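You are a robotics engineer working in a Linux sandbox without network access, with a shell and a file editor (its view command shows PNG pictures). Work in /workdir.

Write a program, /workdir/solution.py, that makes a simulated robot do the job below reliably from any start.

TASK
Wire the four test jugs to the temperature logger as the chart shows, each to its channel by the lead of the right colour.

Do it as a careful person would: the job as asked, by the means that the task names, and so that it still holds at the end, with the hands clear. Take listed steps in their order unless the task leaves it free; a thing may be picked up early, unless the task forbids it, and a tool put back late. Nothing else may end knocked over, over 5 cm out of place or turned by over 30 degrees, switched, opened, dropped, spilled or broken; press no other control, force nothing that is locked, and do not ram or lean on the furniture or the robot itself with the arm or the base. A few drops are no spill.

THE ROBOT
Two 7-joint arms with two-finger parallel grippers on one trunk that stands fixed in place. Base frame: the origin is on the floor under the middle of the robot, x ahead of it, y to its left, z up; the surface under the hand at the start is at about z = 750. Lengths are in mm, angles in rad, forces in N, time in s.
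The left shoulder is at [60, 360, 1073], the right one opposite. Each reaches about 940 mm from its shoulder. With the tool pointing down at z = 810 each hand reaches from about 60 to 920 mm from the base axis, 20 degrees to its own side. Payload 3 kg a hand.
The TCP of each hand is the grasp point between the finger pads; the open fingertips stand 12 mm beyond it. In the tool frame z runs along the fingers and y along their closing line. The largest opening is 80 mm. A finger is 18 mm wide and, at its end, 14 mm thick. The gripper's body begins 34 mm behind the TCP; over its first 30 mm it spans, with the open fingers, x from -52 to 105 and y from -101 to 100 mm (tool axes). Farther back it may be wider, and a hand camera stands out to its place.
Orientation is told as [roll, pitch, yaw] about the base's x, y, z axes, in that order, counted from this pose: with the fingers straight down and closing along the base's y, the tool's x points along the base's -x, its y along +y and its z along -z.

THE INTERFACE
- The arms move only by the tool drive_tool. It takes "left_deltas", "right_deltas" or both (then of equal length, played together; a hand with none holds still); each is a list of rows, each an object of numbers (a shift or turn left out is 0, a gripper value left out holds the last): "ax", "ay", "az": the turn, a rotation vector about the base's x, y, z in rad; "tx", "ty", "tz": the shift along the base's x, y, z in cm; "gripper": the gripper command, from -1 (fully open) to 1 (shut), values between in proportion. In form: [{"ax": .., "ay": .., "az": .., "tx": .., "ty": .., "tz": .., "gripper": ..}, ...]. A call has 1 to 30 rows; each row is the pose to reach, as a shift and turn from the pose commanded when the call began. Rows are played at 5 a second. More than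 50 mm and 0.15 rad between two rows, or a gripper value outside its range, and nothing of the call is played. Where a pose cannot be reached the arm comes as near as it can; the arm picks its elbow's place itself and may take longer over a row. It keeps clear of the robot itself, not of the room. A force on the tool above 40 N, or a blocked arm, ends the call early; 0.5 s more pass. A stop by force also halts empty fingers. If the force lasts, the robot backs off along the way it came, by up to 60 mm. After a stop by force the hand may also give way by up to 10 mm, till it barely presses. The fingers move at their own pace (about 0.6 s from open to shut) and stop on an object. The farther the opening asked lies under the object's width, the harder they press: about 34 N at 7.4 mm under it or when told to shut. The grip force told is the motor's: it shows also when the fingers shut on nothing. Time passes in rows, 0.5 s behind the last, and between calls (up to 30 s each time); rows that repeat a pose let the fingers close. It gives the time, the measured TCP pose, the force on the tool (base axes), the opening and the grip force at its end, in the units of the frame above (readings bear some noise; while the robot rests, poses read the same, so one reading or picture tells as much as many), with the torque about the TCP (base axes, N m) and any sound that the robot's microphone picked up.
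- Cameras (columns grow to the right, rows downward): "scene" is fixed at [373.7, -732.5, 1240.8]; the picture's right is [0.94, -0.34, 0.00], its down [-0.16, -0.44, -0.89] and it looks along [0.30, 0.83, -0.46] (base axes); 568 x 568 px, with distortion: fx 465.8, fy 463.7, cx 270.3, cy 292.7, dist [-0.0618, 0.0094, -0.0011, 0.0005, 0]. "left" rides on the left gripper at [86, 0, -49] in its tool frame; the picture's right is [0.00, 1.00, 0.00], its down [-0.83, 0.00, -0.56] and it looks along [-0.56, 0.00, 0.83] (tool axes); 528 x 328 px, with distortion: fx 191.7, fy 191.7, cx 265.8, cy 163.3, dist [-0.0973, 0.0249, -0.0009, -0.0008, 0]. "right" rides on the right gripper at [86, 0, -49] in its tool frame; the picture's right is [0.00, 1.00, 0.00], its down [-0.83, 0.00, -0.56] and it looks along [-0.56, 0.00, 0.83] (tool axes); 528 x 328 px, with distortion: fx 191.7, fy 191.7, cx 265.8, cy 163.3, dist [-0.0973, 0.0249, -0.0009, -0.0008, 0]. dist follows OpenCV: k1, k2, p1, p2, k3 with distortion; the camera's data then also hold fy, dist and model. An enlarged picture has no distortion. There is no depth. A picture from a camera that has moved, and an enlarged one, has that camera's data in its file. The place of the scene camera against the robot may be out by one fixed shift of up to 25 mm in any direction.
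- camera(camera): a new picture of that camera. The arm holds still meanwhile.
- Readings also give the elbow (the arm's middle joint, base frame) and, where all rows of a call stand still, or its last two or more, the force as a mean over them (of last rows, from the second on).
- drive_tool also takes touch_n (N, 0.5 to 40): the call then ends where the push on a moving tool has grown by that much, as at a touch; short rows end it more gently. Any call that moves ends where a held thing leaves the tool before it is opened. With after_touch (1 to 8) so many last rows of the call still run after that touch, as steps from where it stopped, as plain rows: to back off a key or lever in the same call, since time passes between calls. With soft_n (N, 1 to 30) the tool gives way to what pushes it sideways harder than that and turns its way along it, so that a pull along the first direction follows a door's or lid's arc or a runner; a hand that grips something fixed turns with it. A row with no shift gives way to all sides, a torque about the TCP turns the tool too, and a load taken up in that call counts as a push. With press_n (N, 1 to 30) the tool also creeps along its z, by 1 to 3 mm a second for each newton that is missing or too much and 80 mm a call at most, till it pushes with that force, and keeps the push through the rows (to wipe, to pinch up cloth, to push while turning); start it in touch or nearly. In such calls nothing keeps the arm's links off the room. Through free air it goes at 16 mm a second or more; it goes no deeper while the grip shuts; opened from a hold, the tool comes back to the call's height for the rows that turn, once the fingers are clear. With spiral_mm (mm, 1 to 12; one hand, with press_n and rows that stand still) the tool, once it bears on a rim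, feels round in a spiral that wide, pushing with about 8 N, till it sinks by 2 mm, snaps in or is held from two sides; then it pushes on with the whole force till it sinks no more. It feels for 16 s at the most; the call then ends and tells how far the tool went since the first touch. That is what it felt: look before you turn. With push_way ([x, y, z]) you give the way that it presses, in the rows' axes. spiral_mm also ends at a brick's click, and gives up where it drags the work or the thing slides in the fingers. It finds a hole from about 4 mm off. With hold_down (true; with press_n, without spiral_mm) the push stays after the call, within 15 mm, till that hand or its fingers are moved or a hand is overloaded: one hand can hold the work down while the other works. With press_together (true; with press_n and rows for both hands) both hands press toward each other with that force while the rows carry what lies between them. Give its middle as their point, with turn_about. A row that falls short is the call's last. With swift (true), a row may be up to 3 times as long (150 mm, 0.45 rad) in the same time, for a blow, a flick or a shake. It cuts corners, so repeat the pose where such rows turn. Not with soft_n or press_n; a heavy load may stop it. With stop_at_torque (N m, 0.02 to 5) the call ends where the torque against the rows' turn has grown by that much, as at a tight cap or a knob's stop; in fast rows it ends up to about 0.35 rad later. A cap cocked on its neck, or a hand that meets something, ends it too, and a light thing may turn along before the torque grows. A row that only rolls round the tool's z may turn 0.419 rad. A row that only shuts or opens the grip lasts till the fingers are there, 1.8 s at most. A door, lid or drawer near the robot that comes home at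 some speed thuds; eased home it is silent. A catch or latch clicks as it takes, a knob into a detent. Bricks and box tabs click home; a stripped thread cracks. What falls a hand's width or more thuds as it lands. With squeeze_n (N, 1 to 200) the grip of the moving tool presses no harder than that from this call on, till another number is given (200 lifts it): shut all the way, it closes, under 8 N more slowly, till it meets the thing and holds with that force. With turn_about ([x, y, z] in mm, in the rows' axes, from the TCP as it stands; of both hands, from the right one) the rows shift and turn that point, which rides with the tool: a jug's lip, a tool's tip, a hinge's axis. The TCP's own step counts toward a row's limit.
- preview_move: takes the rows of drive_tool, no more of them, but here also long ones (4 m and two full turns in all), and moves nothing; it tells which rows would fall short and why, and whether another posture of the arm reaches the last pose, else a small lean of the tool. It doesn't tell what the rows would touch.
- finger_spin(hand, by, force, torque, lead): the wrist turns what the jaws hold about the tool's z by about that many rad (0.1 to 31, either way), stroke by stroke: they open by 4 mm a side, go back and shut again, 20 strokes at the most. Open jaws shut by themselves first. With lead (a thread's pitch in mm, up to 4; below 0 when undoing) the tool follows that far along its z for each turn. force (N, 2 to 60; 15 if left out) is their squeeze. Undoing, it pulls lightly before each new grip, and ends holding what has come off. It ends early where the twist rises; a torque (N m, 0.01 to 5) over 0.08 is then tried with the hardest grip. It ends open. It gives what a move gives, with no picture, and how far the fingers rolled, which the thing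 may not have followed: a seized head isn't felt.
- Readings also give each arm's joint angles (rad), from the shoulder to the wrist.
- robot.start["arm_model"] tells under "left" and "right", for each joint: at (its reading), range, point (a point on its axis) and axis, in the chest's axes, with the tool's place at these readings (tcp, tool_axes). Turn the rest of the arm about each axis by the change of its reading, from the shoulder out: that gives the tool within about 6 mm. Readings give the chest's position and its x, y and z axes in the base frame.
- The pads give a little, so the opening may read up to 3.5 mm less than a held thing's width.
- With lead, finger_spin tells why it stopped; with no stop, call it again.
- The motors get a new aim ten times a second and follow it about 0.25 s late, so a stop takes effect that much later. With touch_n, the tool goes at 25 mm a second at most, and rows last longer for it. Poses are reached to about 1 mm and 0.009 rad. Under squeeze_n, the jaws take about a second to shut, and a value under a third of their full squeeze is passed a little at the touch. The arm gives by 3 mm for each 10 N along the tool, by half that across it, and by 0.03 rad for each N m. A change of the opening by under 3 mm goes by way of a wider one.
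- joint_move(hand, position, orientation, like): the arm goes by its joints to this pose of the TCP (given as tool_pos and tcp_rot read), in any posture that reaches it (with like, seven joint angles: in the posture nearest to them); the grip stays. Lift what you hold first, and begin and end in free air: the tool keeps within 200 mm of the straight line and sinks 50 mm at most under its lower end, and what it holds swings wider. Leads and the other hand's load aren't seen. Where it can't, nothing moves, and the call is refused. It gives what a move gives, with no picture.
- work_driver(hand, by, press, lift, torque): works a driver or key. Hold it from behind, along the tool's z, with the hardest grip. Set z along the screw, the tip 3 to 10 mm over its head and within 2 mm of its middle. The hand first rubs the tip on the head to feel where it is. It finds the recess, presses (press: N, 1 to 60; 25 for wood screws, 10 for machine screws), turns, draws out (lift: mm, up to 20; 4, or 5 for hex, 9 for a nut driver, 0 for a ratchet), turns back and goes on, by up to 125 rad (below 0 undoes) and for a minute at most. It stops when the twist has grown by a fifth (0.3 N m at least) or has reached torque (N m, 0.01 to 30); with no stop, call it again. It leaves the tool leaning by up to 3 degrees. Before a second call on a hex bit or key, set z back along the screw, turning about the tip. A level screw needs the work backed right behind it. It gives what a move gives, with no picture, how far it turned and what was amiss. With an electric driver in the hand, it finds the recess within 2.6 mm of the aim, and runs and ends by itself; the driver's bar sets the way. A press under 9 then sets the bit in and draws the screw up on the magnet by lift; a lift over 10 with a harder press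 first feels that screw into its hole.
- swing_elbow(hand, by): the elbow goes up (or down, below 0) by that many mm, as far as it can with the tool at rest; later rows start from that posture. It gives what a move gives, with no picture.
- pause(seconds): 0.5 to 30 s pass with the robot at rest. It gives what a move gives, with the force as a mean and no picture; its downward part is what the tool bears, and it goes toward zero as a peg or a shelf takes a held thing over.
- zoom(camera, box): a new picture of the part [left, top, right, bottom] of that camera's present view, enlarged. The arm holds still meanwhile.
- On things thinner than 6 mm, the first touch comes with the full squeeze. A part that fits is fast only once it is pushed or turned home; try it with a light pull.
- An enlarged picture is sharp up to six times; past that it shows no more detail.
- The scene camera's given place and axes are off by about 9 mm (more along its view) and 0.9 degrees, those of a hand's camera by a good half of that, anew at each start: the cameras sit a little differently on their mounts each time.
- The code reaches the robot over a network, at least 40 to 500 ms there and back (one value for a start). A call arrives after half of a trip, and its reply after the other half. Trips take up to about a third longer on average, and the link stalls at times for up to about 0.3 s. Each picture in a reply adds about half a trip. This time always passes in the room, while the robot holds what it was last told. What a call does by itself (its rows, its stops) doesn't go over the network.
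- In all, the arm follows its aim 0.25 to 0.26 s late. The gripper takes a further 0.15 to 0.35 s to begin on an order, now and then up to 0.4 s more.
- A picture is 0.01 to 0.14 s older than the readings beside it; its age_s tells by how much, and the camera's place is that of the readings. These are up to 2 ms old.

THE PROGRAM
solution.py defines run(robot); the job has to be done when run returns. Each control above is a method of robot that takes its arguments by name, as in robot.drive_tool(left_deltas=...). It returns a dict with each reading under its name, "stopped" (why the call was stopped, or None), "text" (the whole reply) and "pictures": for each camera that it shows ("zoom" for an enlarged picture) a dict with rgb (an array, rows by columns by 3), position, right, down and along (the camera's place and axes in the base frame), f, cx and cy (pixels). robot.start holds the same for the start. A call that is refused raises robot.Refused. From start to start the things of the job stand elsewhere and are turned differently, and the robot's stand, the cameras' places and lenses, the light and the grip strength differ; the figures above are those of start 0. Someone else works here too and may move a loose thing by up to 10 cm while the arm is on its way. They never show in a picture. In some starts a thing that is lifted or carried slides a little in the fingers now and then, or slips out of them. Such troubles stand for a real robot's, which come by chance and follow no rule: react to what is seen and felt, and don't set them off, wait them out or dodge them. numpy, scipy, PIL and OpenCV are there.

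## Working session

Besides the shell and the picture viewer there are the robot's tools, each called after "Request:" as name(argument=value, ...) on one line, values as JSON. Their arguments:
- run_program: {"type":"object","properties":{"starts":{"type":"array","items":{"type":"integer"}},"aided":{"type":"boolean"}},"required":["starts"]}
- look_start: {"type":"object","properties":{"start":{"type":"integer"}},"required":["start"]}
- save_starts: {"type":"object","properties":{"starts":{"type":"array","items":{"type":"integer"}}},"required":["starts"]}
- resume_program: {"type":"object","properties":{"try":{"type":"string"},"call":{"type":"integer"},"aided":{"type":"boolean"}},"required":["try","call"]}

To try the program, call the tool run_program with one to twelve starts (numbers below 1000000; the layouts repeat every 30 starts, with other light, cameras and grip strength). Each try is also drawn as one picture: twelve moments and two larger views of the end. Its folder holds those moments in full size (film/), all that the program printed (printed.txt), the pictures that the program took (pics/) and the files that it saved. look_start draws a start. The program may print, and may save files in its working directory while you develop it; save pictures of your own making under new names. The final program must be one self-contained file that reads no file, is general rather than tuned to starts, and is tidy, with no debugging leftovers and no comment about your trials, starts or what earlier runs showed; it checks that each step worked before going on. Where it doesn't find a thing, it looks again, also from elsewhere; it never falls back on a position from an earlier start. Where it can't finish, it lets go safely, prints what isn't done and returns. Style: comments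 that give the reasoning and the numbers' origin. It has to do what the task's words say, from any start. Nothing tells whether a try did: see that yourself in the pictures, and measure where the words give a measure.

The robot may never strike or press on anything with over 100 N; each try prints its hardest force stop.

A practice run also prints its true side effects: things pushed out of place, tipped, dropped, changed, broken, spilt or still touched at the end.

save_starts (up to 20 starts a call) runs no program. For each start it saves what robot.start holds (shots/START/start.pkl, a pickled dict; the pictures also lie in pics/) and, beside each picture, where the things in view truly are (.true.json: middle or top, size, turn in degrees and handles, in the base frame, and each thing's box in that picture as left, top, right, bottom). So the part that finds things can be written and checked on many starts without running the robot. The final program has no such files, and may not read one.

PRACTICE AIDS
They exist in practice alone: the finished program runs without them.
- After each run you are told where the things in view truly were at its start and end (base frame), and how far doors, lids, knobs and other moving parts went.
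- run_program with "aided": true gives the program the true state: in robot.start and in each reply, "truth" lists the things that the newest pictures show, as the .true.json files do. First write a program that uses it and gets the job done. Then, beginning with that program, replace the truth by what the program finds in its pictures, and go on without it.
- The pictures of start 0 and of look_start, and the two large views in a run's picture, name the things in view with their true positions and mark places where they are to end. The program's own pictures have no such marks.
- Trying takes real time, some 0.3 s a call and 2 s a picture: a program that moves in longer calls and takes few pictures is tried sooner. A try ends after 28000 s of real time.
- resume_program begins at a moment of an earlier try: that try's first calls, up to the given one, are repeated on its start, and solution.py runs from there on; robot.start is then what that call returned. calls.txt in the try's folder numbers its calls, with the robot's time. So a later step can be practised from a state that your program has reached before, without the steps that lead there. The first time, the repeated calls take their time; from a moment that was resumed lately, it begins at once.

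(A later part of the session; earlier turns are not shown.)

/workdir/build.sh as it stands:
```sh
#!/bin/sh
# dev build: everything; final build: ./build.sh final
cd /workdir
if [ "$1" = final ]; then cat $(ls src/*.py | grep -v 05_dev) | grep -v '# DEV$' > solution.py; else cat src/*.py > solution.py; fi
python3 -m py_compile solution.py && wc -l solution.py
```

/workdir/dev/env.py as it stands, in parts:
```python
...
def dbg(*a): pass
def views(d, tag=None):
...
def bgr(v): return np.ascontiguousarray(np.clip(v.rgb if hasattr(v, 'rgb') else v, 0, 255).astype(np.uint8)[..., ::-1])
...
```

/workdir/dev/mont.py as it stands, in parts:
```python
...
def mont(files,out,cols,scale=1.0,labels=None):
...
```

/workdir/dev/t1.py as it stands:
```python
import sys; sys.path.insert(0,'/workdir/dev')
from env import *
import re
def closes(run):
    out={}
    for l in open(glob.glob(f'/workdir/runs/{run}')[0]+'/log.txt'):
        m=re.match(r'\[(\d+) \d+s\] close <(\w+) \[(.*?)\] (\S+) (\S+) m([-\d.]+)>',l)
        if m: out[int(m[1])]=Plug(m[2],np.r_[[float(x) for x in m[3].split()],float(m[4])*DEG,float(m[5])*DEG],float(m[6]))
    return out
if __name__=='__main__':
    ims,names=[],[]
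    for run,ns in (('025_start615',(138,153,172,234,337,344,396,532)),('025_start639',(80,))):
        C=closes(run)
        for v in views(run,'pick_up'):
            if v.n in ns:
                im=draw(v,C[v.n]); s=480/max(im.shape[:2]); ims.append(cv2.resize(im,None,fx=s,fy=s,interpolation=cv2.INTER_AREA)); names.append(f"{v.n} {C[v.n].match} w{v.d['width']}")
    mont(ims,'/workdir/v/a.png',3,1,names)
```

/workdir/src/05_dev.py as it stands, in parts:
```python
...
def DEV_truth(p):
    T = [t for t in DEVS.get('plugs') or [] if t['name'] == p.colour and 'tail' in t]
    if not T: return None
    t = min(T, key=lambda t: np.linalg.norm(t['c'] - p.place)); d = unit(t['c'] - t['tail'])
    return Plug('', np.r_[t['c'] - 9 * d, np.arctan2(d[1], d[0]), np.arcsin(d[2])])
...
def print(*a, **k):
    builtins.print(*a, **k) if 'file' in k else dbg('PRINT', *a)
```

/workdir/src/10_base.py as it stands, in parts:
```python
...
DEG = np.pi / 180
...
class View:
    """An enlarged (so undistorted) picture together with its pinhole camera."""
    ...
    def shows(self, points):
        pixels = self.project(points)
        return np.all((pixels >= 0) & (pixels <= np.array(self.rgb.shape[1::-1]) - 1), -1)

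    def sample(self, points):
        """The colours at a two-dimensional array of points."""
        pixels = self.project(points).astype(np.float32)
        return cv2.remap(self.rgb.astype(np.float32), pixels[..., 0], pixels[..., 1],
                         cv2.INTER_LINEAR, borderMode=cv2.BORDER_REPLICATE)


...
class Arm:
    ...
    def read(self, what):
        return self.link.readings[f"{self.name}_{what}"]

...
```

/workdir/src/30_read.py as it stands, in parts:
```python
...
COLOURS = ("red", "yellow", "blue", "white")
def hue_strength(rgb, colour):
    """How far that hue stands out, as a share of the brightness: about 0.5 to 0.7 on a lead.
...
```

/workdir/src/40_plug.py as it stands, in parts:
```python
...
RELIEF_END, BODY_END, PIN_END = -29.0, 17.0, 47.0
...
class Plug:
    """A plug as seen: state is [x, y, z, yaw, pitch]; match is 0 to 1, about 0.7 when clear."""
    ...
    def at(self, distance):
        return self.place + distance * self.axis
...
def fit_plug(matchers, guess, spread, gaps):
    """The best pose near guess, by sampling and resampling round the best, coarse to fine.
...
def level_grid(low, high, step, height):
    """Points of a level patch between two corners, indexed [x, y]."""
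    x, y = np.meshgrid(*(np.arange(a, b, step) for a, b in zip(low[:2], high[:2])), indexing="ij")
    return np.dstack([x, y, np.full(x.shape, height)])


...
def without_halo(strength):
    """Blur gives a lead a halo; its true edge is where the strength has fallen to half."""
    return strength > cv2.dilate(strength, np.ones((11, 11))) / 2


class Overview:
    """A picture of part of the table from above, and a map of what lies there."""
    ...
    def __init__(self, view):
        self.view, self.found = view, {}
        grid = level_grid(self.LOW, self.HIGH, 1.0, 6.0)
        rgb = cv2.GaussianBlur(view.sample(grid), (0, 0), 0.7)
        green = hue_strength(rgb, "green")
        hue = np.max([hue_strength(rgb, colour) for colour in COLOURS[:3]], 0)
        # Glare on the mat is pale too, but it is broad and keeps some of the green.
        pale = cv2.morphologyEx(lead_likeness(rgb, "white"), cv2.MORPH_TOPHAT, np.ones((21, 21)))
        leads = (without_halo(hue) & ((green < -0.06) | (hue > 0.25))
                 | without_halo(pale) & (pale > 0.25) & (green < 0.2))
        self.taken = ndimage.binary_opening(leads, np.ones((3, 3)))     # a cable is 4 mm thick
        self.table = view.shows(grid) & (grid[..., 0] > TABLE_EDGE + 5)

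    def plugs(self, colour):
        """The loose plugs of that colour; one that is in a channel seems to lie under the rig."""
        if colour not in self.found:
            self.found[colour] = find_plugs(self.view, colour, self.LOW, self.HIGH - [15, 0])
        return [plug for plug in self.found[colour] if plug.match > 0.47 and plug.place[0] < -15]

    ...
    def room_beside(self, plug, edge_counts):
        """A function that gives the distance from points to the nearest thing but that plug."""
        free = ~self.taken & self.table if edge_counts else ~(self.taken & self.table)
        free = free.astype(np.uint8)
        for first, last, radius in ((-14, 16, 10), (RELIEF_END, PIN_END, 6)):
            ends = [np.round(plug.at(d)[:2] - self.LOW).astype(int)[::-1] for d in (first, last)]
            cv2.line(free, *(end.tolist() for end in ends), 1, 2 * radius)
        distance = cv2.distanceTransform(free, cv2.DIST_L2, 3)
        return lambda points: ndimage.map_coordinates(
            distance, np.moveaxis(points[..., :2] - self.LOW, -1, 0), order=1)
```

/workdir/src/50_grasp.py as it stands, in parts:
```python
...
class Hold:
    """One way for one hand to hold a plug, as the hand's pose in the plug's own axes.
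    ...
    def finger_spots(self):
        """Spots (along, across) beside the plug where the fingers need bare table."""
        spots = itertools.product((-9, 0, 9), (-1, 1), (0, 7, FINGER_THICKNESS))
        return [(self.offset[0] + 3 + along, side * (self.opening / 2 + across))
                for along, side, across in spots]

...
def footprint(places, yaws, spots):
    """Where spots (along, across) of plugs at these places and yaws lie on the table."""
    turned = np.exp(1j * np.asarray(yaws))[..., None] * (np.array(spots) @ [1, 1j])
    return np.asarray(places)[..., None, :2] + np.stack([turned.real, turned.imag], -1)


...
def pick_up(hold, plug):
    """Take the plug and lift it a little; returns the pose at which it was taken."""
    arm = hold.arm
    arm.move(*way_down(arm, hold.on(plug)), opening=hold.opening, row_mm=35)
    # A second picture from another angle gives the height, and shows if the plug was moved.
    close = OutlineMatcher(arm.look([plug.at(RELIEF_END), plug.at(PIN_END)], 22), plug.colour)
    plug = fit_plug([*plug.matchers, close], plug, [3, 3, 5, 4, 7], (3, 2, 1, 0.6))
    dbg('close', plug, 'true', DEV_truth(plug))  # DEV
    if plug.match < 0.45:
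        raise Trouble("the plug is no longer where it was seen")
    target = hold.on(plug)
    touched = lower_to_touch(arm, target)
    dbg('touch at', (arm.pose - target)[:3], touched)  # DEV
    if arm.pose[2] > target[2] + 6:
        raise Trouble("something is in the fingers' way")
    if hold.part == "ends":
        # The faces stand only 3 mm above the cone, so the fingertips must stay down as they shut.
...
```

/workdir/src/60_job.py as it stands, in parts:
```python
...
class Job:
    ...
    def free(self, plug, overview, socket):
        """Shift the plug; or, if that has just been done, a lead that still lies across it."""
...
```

View /workdir/v/a.png

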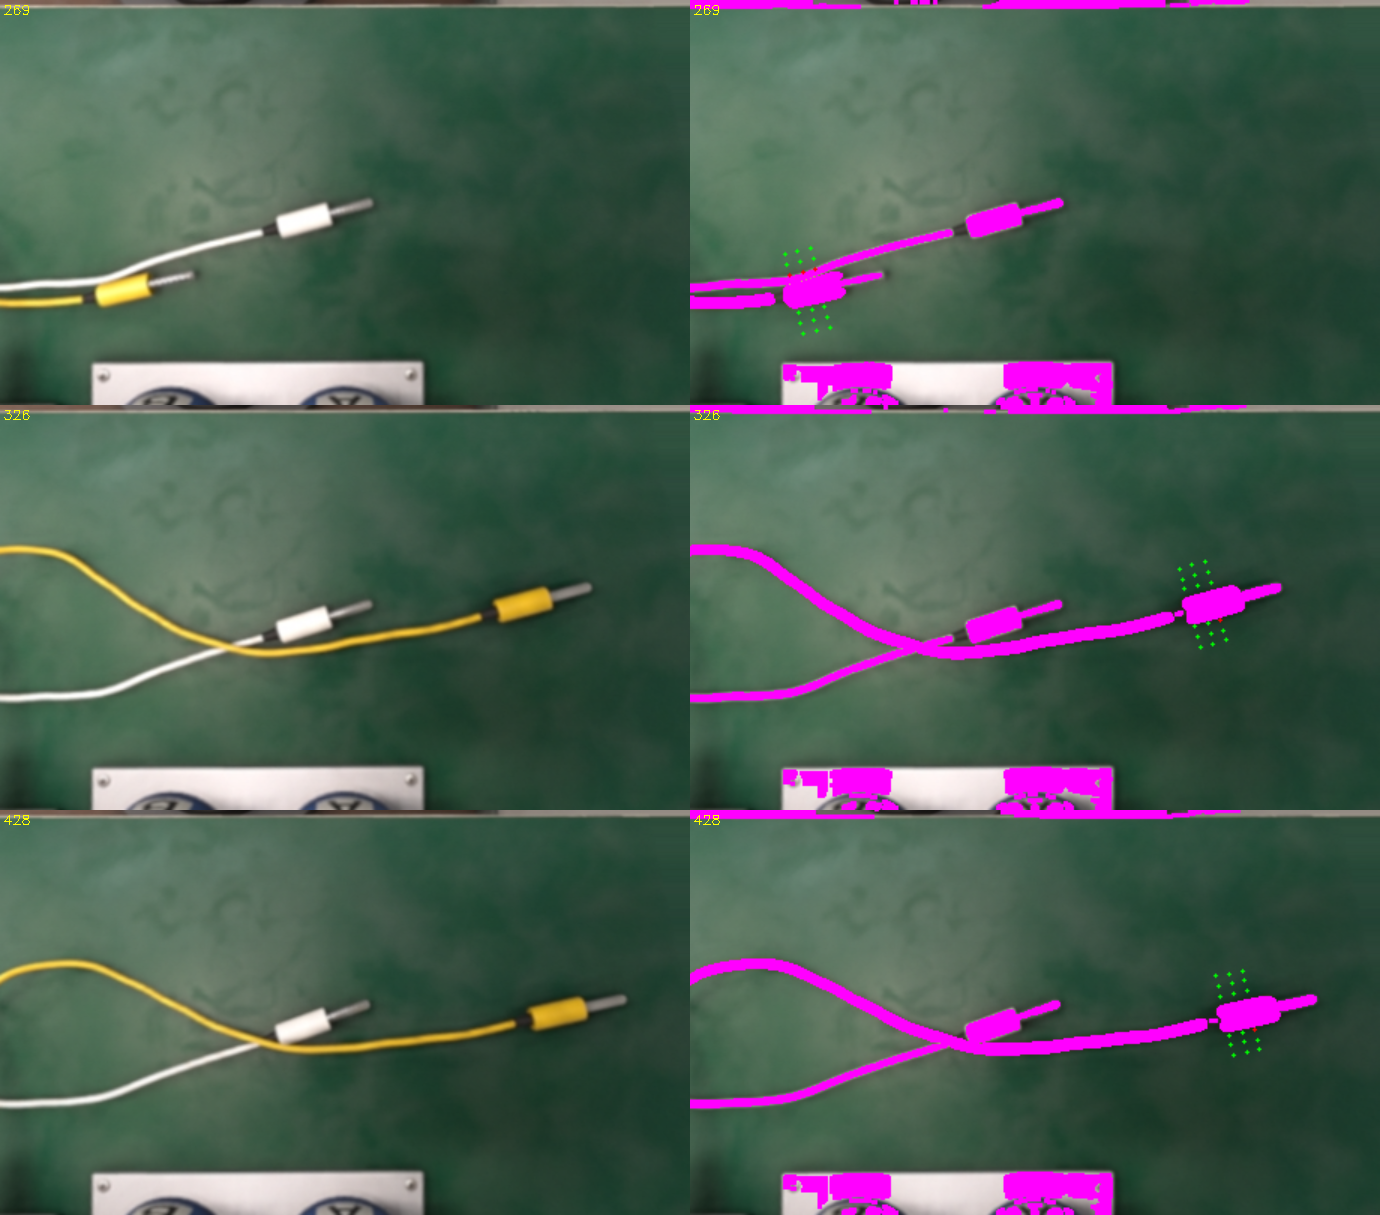

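```bash
cd /workdir && cp src/40_plug.py dev/40_old.txt && python3 - <<'E'
p='src/40_plug.py'; s=open(p).read()
def rep(old,new):
    global s
    assert s.count(old)==1, old
    s=s.replace(old,new)
rep('''        hue = np.max([hue_strength(rgb, colour) for colour in COLOURS[:3]], 0)
''','''        hues = np.array([hue_strength(rgb, colour) for colour in COLOURS[:3]])
        coloured = without_halo(hues.max(0)) & ((green < -0.06) | (hues.max(0) > 0.25))
''')
rep('''        leads = (without_halo(hue) & ((green < -0.06) | (hue > 0.25))
                 | without_halo(pale) & (pale > 0.25) & (green < 0.2))
        self.taken = ndimage.binary_opening(leads, np.ones((3, 3)))     # a cable is 4 mm thick
''','''        white = without_halo(pale) & (pale > 0.25) & (green < 0.2)
        self.taken = ndimage.binary_opening(coloured | white, np.ones((3, 3)))  # a cable is 4 mm
        self.colour_index = np.where(white, COLOURS.index("white"), hues.argmax(0))
''')
rep('''        free = free.astype(np.uint8)
        for first, last, radius in ((-14, 16, 10), (RELIEF_END, PIN_END, 6)):
            ends = [np.round(plug.at(d)[:2] - self.LOW).astype(int)[::-1] for d in (first, last)]
            cv2.line(free, *(end.tolist() for end in ends), 1, 2 * radius)
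''','''        free = free.astype(np.uint8)
        # A soft lens spreads the plug's own colour up to 4 mm wider than the body.
        own = self.colour_index == COLOURS.index(plug.colour)
        for first, last, radius, where in ((-14, 16, 10, True), (-14, 16, 13, own),
                                           (RELIEF_END, PIN_END, 6, True)):
            ends = [np.round(plug.at(d)[:2] - self.LOW).astype(int)[::-1].tolist()
                    for d in (first, last)]
            free |= cv2.line(np.zeros_like(free), *ends, 1, 2 * radius) & where
''')
open(p,'w').write(s)
p='src/50_grasp.py'; s=open(p).read()
rep('''    dbg('close', plug, 'true', DEV_truth(plug))  # DEV
''','''    if plug.match < 0.55:
        dbg('disagree', plug)  # DEV
        # The two pictures can disagree sideways by 3 mm; the close one then has the last word.
        plug = fit_plug([close], plug, [1.5, 2.5, 0.5, 2, 1], (2, 1, 0.6))
    dbg('close', plug, 'true', DEV_truth(plug))  # DEV
''')
open(p,'w').write(s)
E
grep -n "^COLOURS" src/*.py; grep -n "def hue_strength" -A12 src/*.py
cat > dev/t5.py <<'E'
import sys; sys.path.insert(0,'/workdir/dev')
from t1 import *
from multiprocessing import Pool
def one(d):
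    cv2.setNumThreads(1)
    F=collections.defaultdict(list); out=[]
    for l in open(d+'/log.txt'):
        if ' find ' in l and ' None [' in l:
            n=int(l[1:].split()[0])
            for m in list(re.finditer(r'<(\w+) \[(.*?)\] (\S+) (\S+) m([-\d.]+)>',l.split(' true ')[0]))[:1]:
                F[n].append(Plug(m[1],np.r_[[float(x) for x in m[2].split()],float(m[3])*DEG,float(m[4])*DEG],float(m[5])))
    for v in views(d,'overview'):
        for p in F.get(v.n,[]):
            if not v.shows(p.place): continue
            o=Overview(v); sp=footprint(p.place,p.yaw,Hold(None).finger_spots())
            new=o.room_beside(p,False)(sp).min(); o.colour_index=o.colour_index*0-1; old=o.room_beside(p,False)(sp).min()
            g=level_grid(p.place-45,p.place+45,0.5,6.0)
            out.append((d[-7:],v.n,p.colour,p.match,float(old),float(new),bgr(v.sample(g))[:180,:180] if old<=2.5 else None))
    return out
if __name__=='__main__':
    with Pool(2) as P: R=sum(P.map(one,[d for d in sorted(glob.glob('/workdir/runs/02[0145]_*')) if os.path.exists(d+'/views.pkl')]),[])
    flip=[r for r in R if r[4]<=2.5<r[5]]; near=[r for r in R if 1.2<r[5]<=2.5]
    print(len(R),len(flip),len(near))
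    S=flip[:18]+near[:18]
    mont([r[6] for r in S],'/workdir/v/a.png',9,1,[f"{r[0][-3:]} {r[2][0]} {r[4]:.1f}>{r[5]:.1f}" for r in S])
    M=collections.defaultdict(list)
    for r in R: M[r[0],r[2]].append(r[3])
    print(sorted((round(float(np.median(m)),2),k) for k,m in M.items())[:8])
E
OMP_NUM_THREADS=1 OPENBLAS_NUM_THREADS=1 python3 dev/t5.py
```

```text
src/30_read.py:4:COLOURS = ("red", "yellow", "blue", "white")
src/30_read.py:7:def hue_strength(rgb, colour):
src/30_read.py-8-    """How far that hue stands out, as a share of the brightness: about 0.5 to 0.7 on a lead.
src/30_read.py-9-
src/30_read.py-10-    The cameras' colour casts are up to a tenth, so greys stay under about 0.15.
src/30_read.py-11-    """
src/30_read.py-12-    red, green, blue = np.moveaxis(np.asarray(rgb, np.float32), -1, 0)
src/30_read.py-13-    excess = {"red": red - green - np.maximum(green - blue, 0),
src/30_read.py-14-              "yellow": np.minimum(red, green) - blue,
src/30_read.py-15-              "blue": blue - np.maximum(red, green),
src/30_read.py-16-              "green": np.minimum(green - red, 3 * (green - blue) + 0.15 * green)}[colour]
src/30_read.py-17-    return excess / (np.max(rgb, -1) + 8.0)
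src/30_read.py-18-
src/30_read.py-19-
792 13 15
[(0.58, ('tart633', 'yellow')), (0.64, ('start32', 'yellow')), (0.64, ('tart654', 'yellow')), (0.65, ('tart612', 'yellow')), (0.65, ('tart652', 'yellow')), (0.66, ('start41', 'yellow')), (0.66, ('start43', 'blue')), (0.67, ('start36', 'yellow'))]
```

View /workdir/v/a.png

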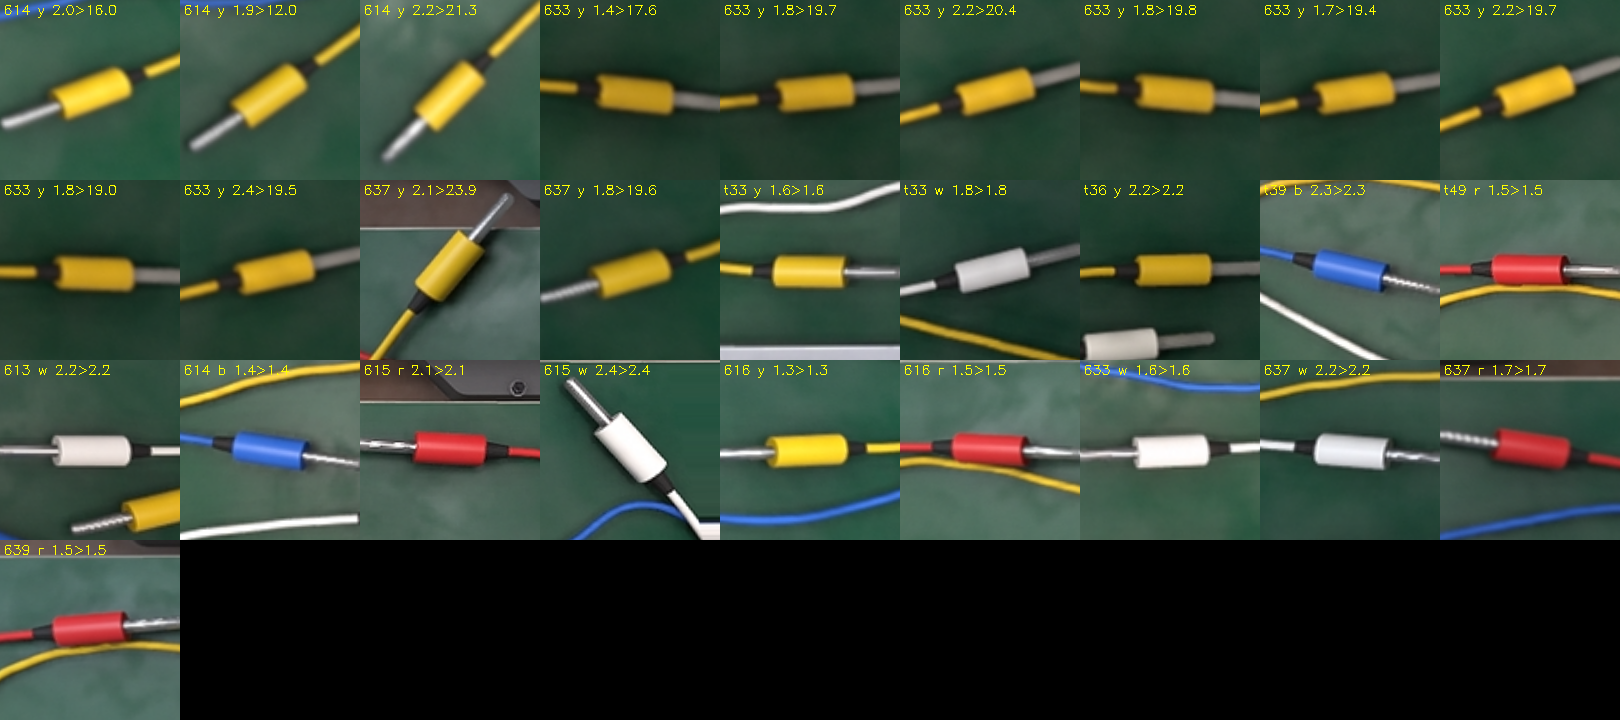

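```bash
cd /workdir && cat > dev/t6.py <<'E'
import sys; sys.path.insert(0,'/workdir/dev')
from t1 import *
for v in views('025_start633','overview'):
    if v.n in (269,288,428):
        o=[]
        for s in (0,0.5,0.8,1.1):
            rgb=cv2.GaussianBlur(v.rgb,(0,0),s*v.f/191.7) if s else v.rgb
            ov=Overview(View(rgb,v.place,v.axes,v.f,v.centre)); ov.plugs('yellow'); p=ov.found['yellow'][0]
            o.append((s,round(float(p.match),2),round(float(ov.room_beside(p,False)(footprint(p.place,p.yaw,Hold(None).finger_spots())).min()),1)))
        print(v.n,round(v.f),o)
E
python3 dev/t6.py
cat > solution.py <<'E'
def run(robot):
    def show(tag, r):
        print(tag, r["t"], r["right_tool_pos"][2], r["right_wrist_force"], r["right_gripper_width"], r.get("stopped"))
    show("start", robot.start)
    show("43", robot.drive_tool(right_deltas=[{"gripper": 1 - 2 * 43 / 80}]))
    show("pause", robot.pause(seconds=0.5))
    show("pause", robot.pause(seconds=0.5))
E
```

```text
269 338 [(0, 0.56, 0.0), (0.5, 0.53, 0.0), (0.8, 0.48, 0.0), (1.1, 0.42, 0.0)]
288 338 [(0, 0.57, 17.6), (0.5, 0.54, 16.3), (0.8, 0.52, 14.9), (1.1, 0.48, 0.8)]
428 338 [(0, 0.6, 19.6), (0.5, 0.57, 16.5), (0.8, 0.54, 16.0), (1.1, 0.51, 14.7)]
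```

```bash
cd /workdir && grep -n " 13[2-4]\.[0-9] s" runs/025_start639/calls.txt
```

```text
100:100 132.5 s drive_tool
101:101 134.7 s drive_tool
```

Request:
resume_program(try="025_start639", call=100)

```text
start 639: the program ran to its end; ended at 136 s after 3 calls; force stops 0; side effects: ht blue lead b is still touched; picture: runs/026_start639/film.png
truly, at the start (base frame, mm): yellow lead middle [616.0, -161.0, 753.0]; yellow plug middle [565.0, 108.0, 757.0], turned -180.0 degrees; yellow plug middle [666.0, -430.0, 757.0], turned -170.0 degrees; white lead middle [671.0, 27.0, 753.0]; white plug middle [656.0, 304.0, 757.0], turned -171.0 degrees; white plug middle [685.0, -250.0, 757.0], turned -179.0 degrees; red lead middle [544.0, -129.0, 753.0]; red plug middle [510.0, 146.0, 757.0], turned -172.0 degrees; red plug middle [577.0, -404.0, 757.0], turned -174.0 degrees; blue lead middle [591.0, 1.0, 754.0]; blue plug middle [591.0, 273.0, 757.0], turned -173.0 degrees; blue plug middle [586.0, -264.0, 757.0], turned -161.0 degrees; large steel spring middle [605.0, -620.0, 766.0], turned -90.0 degrees
truly, at the end (base frame, mm): yellow lead middle [574.0, 93.0, 753.0]; yellow plug middle [542.0, 369.0, 757.0], turned -176.0 degrees; yellow plug middle [615.0, -180.0, 758.0], turned -173.0 degrees; white lead middle [671.0, 27.0, 753.0]; white plug middle [656.0, 304.0, 757.0], turned -171.0 degrees; white plug middle [685.0, -250.0, 757.0], turned -179.0 degrees; red lead middle [544.0, -129.0, 753.0]; red plug middle [510.0, 146.0, 757.0], turned -172.0 degrees; red plug middle [577.0, -404.0, 757.0], turned -174.0 degrees; blue lead middle [592.0, 0.0, 754.0]; blue plug middle [591.0, 273.0, 758.0], turned -172.0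 degrees; blue plug middle [584.0, -269.0, 757.0], turned -168.0 degrees; large steel spring middle [605.0, -620.0, 766.0], turned -90.0 degrees; white pump bellows middle [595.0, -700.0, 770.0], turned -90.0 degrees
start 132.5 772.9 [0.3, -0.9, 0.1] 43.0 stopped in row 11 (right hand): the force on the tool changed by as much as was asked; the commanded pose now lies on the row's line, as far along as the tool got
43 133.3 773.0 [-0.5, 0.6, 0.4] 43.0 None
pause 134.7 773.0 [-0.4, 0.0, 0.8] 43.0 None
pause 135.8 773.0 [0.3, 0.0, 1.1] 43.0 None
```

```bash
cd /workdir && cat > solution.py <<'E'
def run(robot):
    def show(tag, r):
        print(tag, r["t"], r["right_tool_pos"], r["right_wrist_force"], r["right_gripper_width"], r["right_gripper_force"], r.get("stopped"))
    g = 1 - 2 * 43 / 80
    show("start", robot.start)
    robot.zoom(camera="right", box=[170, 100, 360, 240])
    show("pause", robot.pause(seconds=0.5))
E
```

```text
(no output)
```

Request:
resume_program(try="025_start639", call=101)

```text
start 639: the program ran to its end; ended at 136 s after 2 calls; force stops 1, the hardest at 40 N; side effects: ht blue lead b is still touched; picture: runs/027_start639/film.png
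truly, at the start (base frame, mm): yellow lead middle [616.0, -161.0, 753.0]; yellow plug middle [565.0, 108.0, 757.0], turned -180.0 degrees; yellow plug middle [666.0, -430.0, 757.0], turned -170.0 degrees; white lead middle [671.0, 27.0, 753.0]; white plug middle [656.0, 304.0, 757.0], turned -171.0 degrees; white plug middle [685.0, -250.0, 757.0], turned -179.0 degrees; red lead middle [544.0, -129.0, 753.0]; red plug middle [510.0, 146.0, 757.0], turned -172.0 degrees; red plug middle [577.0, -404.0, 757.0], turned -174.0 degrees; blue lead middle [591.0, 1.0, 754.0]; blue plug middle [591.0, 273.0, 757.0], turned -173.0 degrees; blue plug middle [586.0, -264.0, 757.0], turned -161.0 degrees; large steel spring middle [605.0, -620.0, 766.0], turned -90.0 degrees
truly, at the end (base frame, mm): yellow lead middle [574.0, 93.0, 753.0]; yellow plug middle [543.0, 369.0, 758.0], turned -96.0 degrees; yellow plug middle [616.0, -180.0, 758.0], turned 27.0 degrees; white lead middle [671.0, 27.0, 753.0]; white plug middle [656.0, 304.0, 757.0], turned -171.0 degrees; white plug middle [685.0, -250.0, 757.0], turned -179.0 degrees; red lead middle [544.0, -129.0, 753.0]; red plug middle [510.0, 146.0, 757.0], turned -172.0 degrees; red plug middle [577.0, -404.0, 757.0], turned -174.0 degrees; blue lead middle [592.0, 1.0, 754.0]; blue plug middle [591.0, 274.0, 758.0], turned -171.0 degrees; blue plug middle [584.0, -267.0, 757.0], turned -166.0 degrees; large steel spring middle [605.0, -620.0, 766.0], turned -90.0 degrees; white pump bellows middle [595.0, -700.0, 770.0], turned -90.0 degrees
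start 134.7 [580.5, -259.3, 774.1] [-0.7, 0.1, -0.2] 47.1 0.3 stopped in row 6 (right hand): the force on the tool passed its limit at 40 N (the readings are from after the stop); the commanded pose is now the measured one
pause 136.1 [580.2, -258.9, 774.1] [-0.4, 0.3, 0.2] 48.4 0.0 None
```

```bash
cd /workdir && ./build.sh final; grep "^84 " runs/025_start639/trace.txt; f=$(ls runs/027_start639/pics/*zoom.png | tail -1); cp $f v/a.png
```

```text
1456 solution.py
84 134.7 r [-163.2 -209.7   23.5] [15. -5.  0.] F [0.3, -0.6, -1.3] w 46.6 [ 0.3  0.5 -0.1  2.3  0.1  0.2 -0.2] el -257 {'press_n': 4} ['stopped in row 6 (right hand): the force on the tool passed its limit at 40 N (the readings are from after the stop); the commanded pose is now the me']
```

View /workdir/v/a.png

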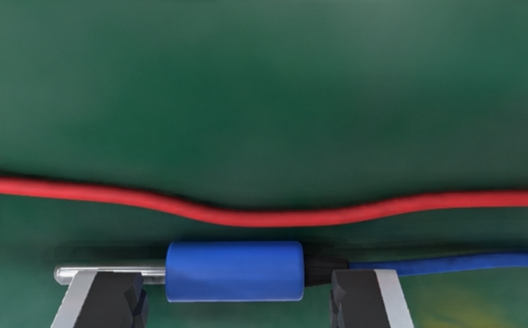

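```bash
cd /workdir && ./build.sh
```

```text
1523 solution.py
```

Request:
run_program(starts=[615,1201,1202,1204,1205,1206,1208,1210,1211,1218,1219,1220])

```text
start 615: the program ran to its end; ended at 724 s after 455 calls; force stops 0; side effects: none; picture: runs/028_start615/film.png
truly, at the start (base frame, mm): yellow lead middle [569.0, -9.0, 753.0]; yellow plug middle [569.0, 267.0, 757.0], turned -180.0 degrees; yellow plug middle [566.0, -286.0, 757.0], turned 179.0 degrees; white lead middle [660.0, 63.0, 754.0]; white plug middle [649.0, 339.0, 757.0], turned -179.0 degrees; white plug middle [717.0, -206.0, 766.0], turned -171.0 degrees; red lead middle [516.0, 34.0, 753.0]; red plug middle [529.0, 311.0, 757.0], turned 178.0 degrees; red plug middle [502.0, -243.0, 757.0], turned 176.0 degrees; blue lead middle [690.0, -43.0, 753.0]; blue plug middle [680.0, 226.0, 757.0], turned 18.0 degrees; blue plug middle [642.0, -310.0, 757.0], turned -1.0 degrees; large steel spring middle [605.0, -570.0, 766.0], turned -90.0 degrees
truly, at the end (base frame, mm): yellow lead middle [613.0, 162.0, 858.0]; yellow plug middle [737.0, 300.0, 967.0], turned 91.0 degrees; yellow plug middle [737.0, 25.0, 793.0], turned 101.0 degrees; white lead middle [630.0, 84.0, 839.0]; white plug middle [737.0, 185.0, 967.0], turned 93.0 degrees; white plug middle [737.0, 75.0, 793.0], turned -92.0 degrees; red lead middle [599.0, -149.0, 847.0]; red plug middle [737.0, -75.0, 793.0], turned 93.0 degrees; red plug middle [737.0, -185.0, 967.0], turned -92.0 degrees; blue lead middle [638.0, -140.0, 843.0]; blue plug middle [737.0, -25.0, 793.0], turned -90.0 degrees; blue plug middle [737.0, -300.0, 967.0], turned -90.0 degrees; large steel spring middle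 [605.0, -570.0, 766.0], turned -90.0 degrees; white pump bellows middle [595.0, -650.0, 770.0], turned -90.0 degrees; marker pen middle [975.0, -440.0, 759.0], turned -70.0 degrees

start 1201: the program ran to its end; ended at 783 s after 440 calls; force stops 0; side effects: none; picture: runs/028_start1201/film.png
truly, at the start (base frame, mm): yellow lead middle [502.0, -121.0, 753.0]; yellow plug middle [518.0, 155.0, 757.0], turned 177.0 degrees; yellow plug middle [484.0, -398.0, 757.0], turned 176.0 degrees; white lead middle [618.0, 109.0, 753.0]; white plug middle [604.0, 385.0, 757.0], turned -171.0 degrees; white plug middle [631.0, -168.0, 757.0], turned -179.0 degrees; red lead middle [483.0, -20.0, 753.0]; red plug middle [463.0, 257.0, 757.0], turned -175.0 degrees; red plug middle [505.0, -296.0, 757.0], turned -172.0 degrees; blue lead middle [562.0, 33.0, 753.0]; blue plug middle [558.0, 310.0, 757.0], turned -179.0 degrees; blue plug middle [564.0, -244.0, 757.0], turned 180.0 degrees
truly, at the end (base frame, mm): yellow lead middle [578.0, 139.0, 855.0]; yellow plug middle [687.0, 300.0, 967.0], turned 95.0 degrees; yellow plug middle [687.0, 25.0, 793.0], turned 92.0 degrees; white lead middle [588.0, 103.0, 829.0]; white plug middle [687.0, 185.0, 967.0], turned -90.0 degrees; white plug middle [687.0, 75.0, 793.0], turned 90.0 degrees; red lead middle [570.0, -86.0, 846.0]; red plug middle [687.0, -75.0, 793.0], turned 89.0 degrees; red plug middle [687.0, -185.0, 967.0], turned -94.0 degrees; blue lead middle [576.0, -168.0, 837.0]; blue plug middle [687.0, -25.0, 793.0], turned 95.0 degrees; blue plug middle [687.0, -300.0, 967.0], turned -90.0 degrees; large steel spring middle [555.0, -570.0, 766.0], turned -90.0 degrees;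 white pump bellows middle [545.0, -650.0, 770.0], turned -90.0 degrees; marker pen middle [925.0, -440.0, 759.0], turned -70.0 degrees

start 1202: the program ran to its end; ended at 806 s after 499 calls; force stops 0; side effects: none; picture: runs/028_start1202/film.png
truly, at the start (base frame, mm): yellow lead middle [566.0, -69.0, 753.0]; yellow plug middle [568.0, 208.0, 757.0], turned -180.0 degrees; yellow plug middle [563.0, -346.0, 757.0], turned 179.0 degrees; white lead middle [651.0, 18.0, 753.0]; white plug middle [654.0, 295.0, 757.0], turned -175.0 degrees; white plug middle [647.0, -259.0, 757.0], turned 177.0 degrees; red lead middle [536.0, 66.0, 753.0]; red plug middle [552.0, 343.0, 757.0], turned 177.0 degrees; red plug middle [518.0, -210.0, 757.0], turned 176.0 degrees; blue lead middle [604.0, 32.0, 753.0]; blue plug middle [598.0, 309.0, 757.0], turned -178.0 degrees; blue plug middle [607.0, -245.0, 757.0], turned -180.0 degrees
truly, at the end (base frame, mm): yellow lead middle [634.0, 127.0, 864.0]; yellow plug middle [737.0, 300.0, 967.0], turned 94.0 degrees; yellow plug middle [737.0, 25.0, 793.0], turned -92.0 degrees; white lead middle [615.0, 127.0, 830.0]; white plug middle [737.0, 185.0, 967.0], turned 90.0 degrees; white plug middle [737.0, 75.0, 793.0], turned -95.0 degrees; red lead middle [614.0, -90.0, 853.0]; red plug middle [737.0, -75.0, 793.0], turned 91.0 degrees; red plug middle [737.0, -185.0, 967.0], turned -95.0 degrees; blue lead middle [628.0, -134.0, 866.0]; blue plug middle [737.0, -25.0, 793.0], turned 91.0 degrees; blue plug middle [737.0, -300.0, 967.0], turned 97.0 degrees; large steel spring middle [605.0, -570.0, 766.0], turned -90.0 degrees; white pump bellows middle [595.0, -650.0, 770.0],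 turned -90.0 degrees; marker pen middle [975.0, -440.0, 759.0], turned -70.0 degrees

start 1204: the program ran to its end; ended at 666 s after 464 calls; force stops 0; side effects: none; picture: runs/028_start1204/film.png
truly, at the start (base frame, mm): yellow lead middle [607.0, -148.0, 753.0]; yellow plug middle [560.0, 125.0, 757.0], turned -170.0 degrees; yellow plug middle [652.0, -422.0, 757.0], turned -171.0 degrees; white lead middle [678.0, 54.0, 753.0]; white plug middle [687.0, 331.0, 757.0], turned -176.0 degrees; white plug middle [669.0, -223.0, 757.0], turned 176.0 degrees; red lead middle [516.0, -106.0, 753.0]; red plug middle [519.0, 171.0, 757.0], turned 180.0 degrees; red plug middle [511.0, -383.0, 757.0], turned 178.0 degrees; blue lead middle [575.0, 32.0, 754.0]; blue plug middle [578.0, 304.0, 757.0], turned -174.0 degrees; blue plug middle [470.0, -212.0, 757.0], turned 139.0 degrees
truly, at the end (base frame, mm): yellow lead middle [629.0, 131.0, 833.0]; yellow plug middle [737.0, 250.0, 967.0], turned 93.0 degrees; yellow plug middle [737.0, -25.0, 793.0], turned -97.0 degrees; white lead middle [611.0, 76.0, 832.0]; white plug middle [737.0, 135.0, 967.0], turned 90.0 degrees; white plug middle [737.0, 25.0, 793.0], turned -91.0 degrees; red lead middle [615.0, -210.0, 829.0]; red plug middle [737.0, -125.0, 793.0], turned 98.0 degrees; red plug middle [737.0, -235.0, 967.0], turned -92.0 degrees; blue lead middle [619.0, -225.0, 842.0]; blue plug middle [737.0, -75.0, 793.0], turned 93.0 degrees; blue plug middle [737.0, -350.0, 967.0], turned -93.0 degrees; large steel spring middle [605.0, -620.0, 766.0], turned -90.0 degrees; marker pen middle [975.0, -490.0, 759.0], turned -70.0 degrees; white pump bellows middle [595.0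, -700.0, 770.0], turned -90.0 degrees

start 1205: the program ran to its end; ended at 765 s after 471 calls; force stops 0; side effects: none; picture: runs/028_start1205/film.png
truly, at the start (base frame, mm): yellow lead middle [477.0, 76.0, 753.0]; yellow plug middle [479.0, 353.0, 757.0], turned -180.0 degrees; yellow plug middle [474.0, -201.0, 757.0], turned 179.0 degrees; white lead middle [566.0, 151.0, 753.0]; white plug middle [555.0, 427.0, 757.0], turned -172.0 degrees; white plug middle [576.0, -126.0, 757.0], turned -180.0 degrees; red lead middle [419.0, 138.0, 753.0]; red plug middle [428.0, 414.0, 757.0], turned 179.0 degrees; red plug middle [408.0, -139.0, 757.0], turned 177.0 degrees; blue lead middle [531.0, 53.0, 753.0]; blue plug middle [528.0, 330.0, 757.0], turned -179.0 degrees; blue plug middle [532.0, -224.0, 757.0], turned 180.0 degrees; box of springs middle [1000.0, -230.0, 850.0], turned -96.0 degrees
truly, at the end (base frame, mm): yellow lead middle [517.0, 273.0, 846.0]; yellow plug middle [637.0, 400.0, 967.0], turned 92.0 degrees; yellow plug middle [637.0, 125.0, 793.0], turned -98.0 degrees; white lead middle [513.0, 230.0, 830.0]; white plug middle [637.0, 285.0, 967.0], turned 90.0 degrees; white plug middle [637.0, 175.0, 793.0], turned -91.0 degrees; red lead middle [509.0, -57.0, 834.0]; red plug middle [637.0, 25.0, 793.0], turned 92.0 degrees; red plug middle [637.0, -85.0, 967.0], turned -91.0 degrees; blue lead middle [532.0, -66.0, 833.0]; blue plug middle [637.0, 75.0, 793.0], turned -97.0 degrees; blue plug middle [637.0, -200.0, 967.0], turned -90.0 degrees; large steel spring middle [505.0, -470.0, 766.0], turned -90.0 degrees; white pump bellows middle [495.0, -550.0, 770.0], turned -90.0 degrees; marker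 pen middle [875.0, -340.0, 759.0], turned -70.0 degrees

start 1206: the program ran to its end; ended at 828 s after 540 calls; force stops 0; side effects: none; picture: runs/028_start1206/film.png
truly, at the start (base frame, mm): yellow lead middle [479.0, 89.0, 753.0]; yellow plug middle [480.0, 366.0, 757.0], turned -180.0 degrees; yellow plug middle [476.0, -188.0, 757.0], turned 179.0 degrees; white lead middle [539.0, -64.0, 753.0]; white plug middle [410.0, 166.0, 758.0], turned 64.0 degrees; white plug middle [563.0, -334.0, 758.0], turned 47.0 degrees; red lead middle [434.0, 105.0, 753.0]; red plug middle [442.0, 382.0, 758.0], turned -8.0 degrees; red plug middle [426.0, -171.0, 758.0], turned 11.0 degrees; blue lead middle [597.0, 60.0, 753.0]; blue plug middle [591.0, 336.0, 757.0], turned 2.0 degrees; blue plug middle [581.0, -214.0, 757.0], turned -12.0 degrees
truly, at the end (base frame, mm): yellow lead middle [518.0, 223.0, 846.0]; yellow plug middle [637.0, 350.0, 967.0], turned 89.0 degrees; yellow plug middle [637.0, 75.0, 793.0], turned 105.0 degrees; white lead middle [515.0, 183.0, 831.0]; white plug middle [637.0, 235.0, 967.0], turned 90.0 degrees; white plug middle [637.0, 125.0, 793.0], turned 100.0 degrees; red lead middle [515.0, -110.0, 829.0]; red plug middle [637.0, -25.0, 793.0], turned 94.0 degrees; red plug middle [637.0, -135.0, 967.0], turned -92.0 degrees; blue lead middle [518.0, -119.0, 843.0]; blue plug middle [637.0, 25.0, 793.0], turned -92.0 degrees; blue plug middle [637.0, -250.0, 967.0], turned -90.0 degrees; large steel spring middle [505.0, -520.0, 766.0], turned -90.0 degrees; white pump bellows middle [495.0, -600.0, 770.0], turned -90.0 degrees

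start 1208: the program ran to its end; ended at 1186 s after 673 calls; force stops 0; side effects: none; picture: runs/028_start1208/film.png
truly, at the start (base frame, mm): yellow lead middle [461.0, -25.0, 753.0]; yellow plug middle [457.0, 252.0, 757.0], turned 176.0 degrees; yellow plug middle [463.0, -302.0, 757.0], turned 180.0 degrees; white lead middle [566.0, 68.0, 753.0]; white plug middle [574.0, 345.0, 757.0], turned -175.0 degrees; white plug middle [559.0, -208.0, 757.0], turned 176.0 degrees; red lead middle [443.0, 72.0, 753.0]; red plug middle [476.0, 347.0, 757.0], turned 176.0 degrees; red plug middle [410.0, -203.0, 757.0], turned 172.0 degrees; blue lead middle [509.0, -48.0, 753.0]; blue plug middle [518.0, 228.0, 757.0], turned 179.0 degrees; blue plug middle [499.0, -325.0, 757.0], turned 177.0 degrees
truly, at the end (base frame, mm): yellow lead middle [531.0, 134.0, 858.0]; yellow plug middle [637.0, 300.0, 967.0], turned 96.0 degrees; yellow plug middle [637.0, 25.0, 793.0], turned -91.0 degrees; white lead middle [538.0, 103.0, 827.0]; white plug middle [637.0, 185.0, 967.0], turned -97.0 degrees; white plug middle [637.0, 75.0, 793.0], turned 91.0 degrees; red lead middle [517.0, -91.0, 847.0]; red plug middle [637.0, -75.0, 793.0], turned -106.0 degrees; red plug middle [637.0, -185.0, 967.0], turned -93.0 degrees; blue lead middle [530.0, -164.0, 836.0]; blue plug middle [637.0, -25.0, 793.0], turned 91.0 degrees; blue plug middle [637.0, -300.0, 967.0], turned -91.0 degrees; large steel spring middle [505.0, -570.0, 766.0], turned -90.0 degrees; white pump bellows middle [495.0, -650.0, 770.0], turned -90.0 degrees; marker pen middle [875.0, -440.0, 759.0], turned -70.0 degrees

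start 1210: the program ran to its end; ended at 769 s after 461 calls; force stops 0; side effects: none; picture: runs/028_start1210/film.png
truly, at the start (base frame, mm): yellow lead middle [567.0, 66.0, 753.0]; yellow plug middle [570.0, 342.0, 757.0], turned 171.0 degrees; yellow plug middle [568.0, -209.0, 757.0], turned 179.0 degrees; white lead middle [681.0, 27.0, 753.0]; white plug middle [687.0, 304.0, 757.0], turned -3.0 degrees; white plug middle [675.0, -250.0, 757.0], turned -1.0 degrees; red lead middle [561.0, 185.0, 754.0]; red plug middle [624.0, 452.0, 757.0], turned 172.0 degrees; red plug middle [530.0, -83.0, 757.0], turned -170.0 degrees; blue lead middle [636.0, 66.0, 754.0]; blue plug middle [707.0, 331.0, 758.0], turned 23.0 degrees; blue plug middle [616.0, -208.0, 757.0], turned 1.0 degrees
truly, at the end (base frame, mm): yellow lead middle [626.0, 192.0, 854.0]; yellow plug middle [737.0, 350.0, 967.0], turned 90.0 degrees; yellow plug middle [737.0, 75.0, 793.0], turned -88.0 degrees; white lead middle [629.0, 167.0, 830.0]; white plug middle [737.0, 235.0, 967.0], turned -90.0 degrees; white plug middle [737.0, 125.0, 793.0], turned 91.0 degrees; red lead middle [619.0, -27.0, 857.0]; red plug middle [737.0, -25.0, 793.0], turned 91.0 degrees; red plug middle [737.0, -135.0, 967.0], turned -92.0 degrees; blue lead middle [630.0, -116.0, 836.0]; blue plug middle [737.0, 25.0, 793.0], turned -90.0 degrees; blue plug middle [737.0, -250.0, 967.0], turned -91.0 degrees; large steel spring middle [605.0, -520.0, 766.0], turned -90.0 degrees; white pump bellows middle [595.0, -600.0, 770.0], turned -90.0 degrees; marker pen middle [975.0, -390.0, 759.0], turned -70.0 degrees

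start 1211: the program ran to its end; ended at 915 s after 565 calls; force stops 0; side effects: none; picture: runs/028_start1211/film.png
truly, at the start (base frame, mm): yellow lead middle [563.0, -65.0, 753.0]; yellow plug middle [567.0, 212.0, 757.0], turned 180.0 degrees; yellow plug middle [557.0, -341.0, 757.0], turned 178.0 degrees; white lead middle [682.0, 12.0, 753.0]; white plug middle [693.0, 288.0, 757.0], turned -176.0 degrees; white plug middle [671.0, -265.0, 757.0], turned 176.0 degrees; red lead middle [506.0, -76.0, 753.0]; red plug middle [508.0, 201.0, 757.0], turned -180.0 degrees; red plug middle [501.0, -353.0, 757.0], turned 179.0 degrees; blue lead middle [646.0, -121.0, 753.0]; blue plug middle [616.0, 154.0, 757.0], turned -173.0 degrees; blue plug middle [673.0, -397.0, 757.0], turned -175.0 degrees
truly, at the end (base frame, mm): yellow lead middle [627.0, 126.0, 834.0]; yellow plug middle [737.0, 250.0, 967.0], turned 98.0 degrees; yellow plug middle [737.0, -25.0, 793.0], turned 92.0 degrees; white lead middle [605.0, 97.0, 836.0]; white plug middle [737.0, 135.0, 967.0], turned 90.0 degrees; white plug middle [737.0, 25.0, 793.0], turned -90.0 degrees; red lead middle [607.0, -207.0, 835.0]; red plug middle [737.0, -125.0, 793.0], turned 92.0 degrees; red plug middle [737.0, -235.0, 967.0], turned -91.0 degrees; blue lead middle [628.0, -225.0, 834.0]; blue plug middle [737.0, -75.0, 793.0], turned 95.0 degrees; blue plug middle [737.0, -350.0, 967.0], turned -90.0 degrees; large steel spring middle [605.0, -620.0, 766.0], turned -90.0 degrees; white pump bellows middle [595.0, -700.0, 770.0], turned -90.0 degrees; marker pen middle [975.0, -490.0, 759.0], turned -70.0 degrees

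start 1218: the program ran to its end; ended at 764 s after 438 calls; force stops 0; side effects: none; picture: runs/028_start1218/film.png
truly, at the start (base frame, mm): yellow lead middle [492.0, 72.0, 755.0]; yellow plug middle [484.0, 347.0, 757.0], turned 0.0 degrees; yellow plug middle [511.0, -203.0, 757.0], turned 3.0 degrees; white lead middle [563.0, -47.0, 753.0]; white plug middle [576.0, 230.0, 757.0], turned -177.0 degrees; white plug middle [549.0, -323.0, 757.0], turned 175.0 degrees; red lead middle [417.0, 33.0, 753.0]; red plug middle [416.0, -244.0, 757.0], turned 179.0 degrees; blue lead middle [490.0, -96.0, 753.0]; blue plug middle [518.0, 177.0, 758.0], turned -84.0 degrees; blue plug middle [466.0, -371.0, 758.0], turned 139.0 degrees
truly, at the end (base frame, mm): yellow lead middle [528.0, 86.0, 861.0]; yellow plug middle [637.0, 250.0, 967.0], turned -97.0 degrees; yellow plug middle [637.0, -25.0, 793.0], turned 91.0 degrees; white lead middle [511.0, 81.0, 830.0]; white plug middle [637.0, 135.0, 967.0], turned 90.0 degrees; white plug middle [637.0, 25.0, 793.0], turned 91.0 degrees; red lead middle [497.0, -193.0, 855.0]; red plug middle [637.0, -125.0, 793.0], turned 92.0 degrees; red plug middle [637.0, -235.0, 967.0], turned -90.0 degrees; blue lead middle [538.0, -184.0, 853.0]; blue plug middle [637.0, -75.0, 793.0], turned 93.0 degrees; blue plug middle [637.0, -350.0, 967.0], turned -90.0 degrees; large steel spring middle [505.0, -620.0, 766.0], turned -90.0 degrees; white pump bellows middle [495.0, -700.0, 770.0], turned -90.0 degrees; marker pen middle [875.0, -490.0, 759.0], turned -70.0 degrees

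start 1219: the program ran to its end; ended at 772 s after 466 calls; force stops 0; side effects: none; picture: runs/028_start1219/film.png
truly, at the start (base frame, mm): yellow lead middle [476.0, -54.0, 753.0]; yellow plug middle [473.0, 223.0, 757.0], turned -179.0 degrees; yellow plug middle [477.0, -331.0, 757.0], turned 180.0 degrees; white lead middle [591.0, -64.0, 753.0]; white plug middle [593.0, 213.0, 757.0], turned -174.0 degrees; white plug middle [588.0, -341.0, 757.0], turned 178.0 degrees; red lead middle [429.0, 3.0, 753.0]; red plug middle [426.0, 280.0, 757.0], turned -179.0 degrees; red plug middle [431.0, -274.0, 757.0], turned 180.0 degrees; blue lead middle [499.0, 52.0, 753.0]; blue plug middle [508.0, 329.0, 757.0], turned 179.0 degrees; blue plug middle [488.0, -225.0, 757.0], turned 177.0 degrees
truly, at the end (base frame, mm): yellow lead middle [535.0, 138.0, 850.0]; yellow plug middle [637.0, 300.0, 967.0], turned 93.0 degrees; yellow plug middle [637.0, 25.0, 793.0], turned -91.0 degrees; white lead middle [552.0, 99.0, 828.0]; white plug middle [637.0, 185.0, 967.0], turned -90.0 degrees; white plug middle [637.0, 75.0, 793.0], turned 92.0 degrees; red lead middle [495.0, -145.0, 861.0]; red plug middle [637.0, -75.0, 793.0], turned 90.0 degrees; red plug middle [637.0, -185.0, 967.0], turned -91.0 degrees; blue lead middle [536.0, -136.0, 850.0]; blue plug middle [637.0, -25.0, 793.0], turned -168.0 degrees; blue plug middle [637.0, -300.0, 967.0], turned -115.0 degrees; large steel spring middle [505.0, -570.0, 766.0], turned -90.0 degrees; white pump bellows middle [495.0, -650.0, 770.0], turned -90.0 degrees; marker pen middle [875.0, -440.0, 759.0], turned -70.0 degrees

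start 1220: the program ran to its end; ended at 770 s after 480 calls; force stops 0; side effects: none; picture: runs/028_start1220/film.png
truly, at the start (base frame, mm): yellow lead middle [485.0, -171.0, 753.0]; yellow plug middle [457.0, 105.0, 757.0], turned -174.0 degrees; yellow plug middle [511.0, -446.0, 757.0], turned -175.0 degrees; white lead middle [577.0, 13.0, 753.0]; white plug middle [581.0, 289.0, 757.0], turned -175.0 degrees; white plug middle [572.0, -264.0, 757.0], turned 177.0 degrees; red lead middle [406.0, -109.0, 753.0]; red plug middle [400.0, 168.0, 757.0], turned -178.0 degrees; red plug middle [409.0, -385.0, 757.0], turned -180.0 degrees; blue lead middle [529.0, 18.0, 753.0]; blue plug middle [541.0, 294.0, 757.0], turned 178.0 degrees; blue plug middle [516.0, -259.0, 757.0], turned 177.0 degrees
truly, at the end (base frame, mm): yellow lead middle [537.0, 90.0, 843.0]; yellow plug middle [637.0, 250.0, 967.0], turned 92.0 degrees; yellow plug middle [637.0, -25.0, 793.0], turned -92.0 degrees; white lead middle [540.0, 49.0, 835.0]; white plug middle [637.0, 135.0, 967.0], turned -90.0 degrees; white plug middle [637.0, 25.0, 793.0], turned 91.0 degrees; red lead middle [495.0, -194.0, 860.0]; red plug middle [637.0, -125.0, 793.0], turned 92.0 degrees; red plug middle [637.0, -235.0, 967.0], turned -93.0 degrees; blue lead middle [540.0, -184.0, 848.0]; blue plug middle [637.0, -75.0, 793.0], turned -93.0 degrees; blue plug middle [637.0, -350.0, 967.0], turned 114.0 degrees; large steel spring middle [505.0, -620.0, 766.0], turned -90.0 degrees; white pump bellows middle [495.0, -700.0, 770.0], turned -90.0 degrees; marker pen middle [875.0, -490.0, 759.0], turned -70.0 degrees
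```

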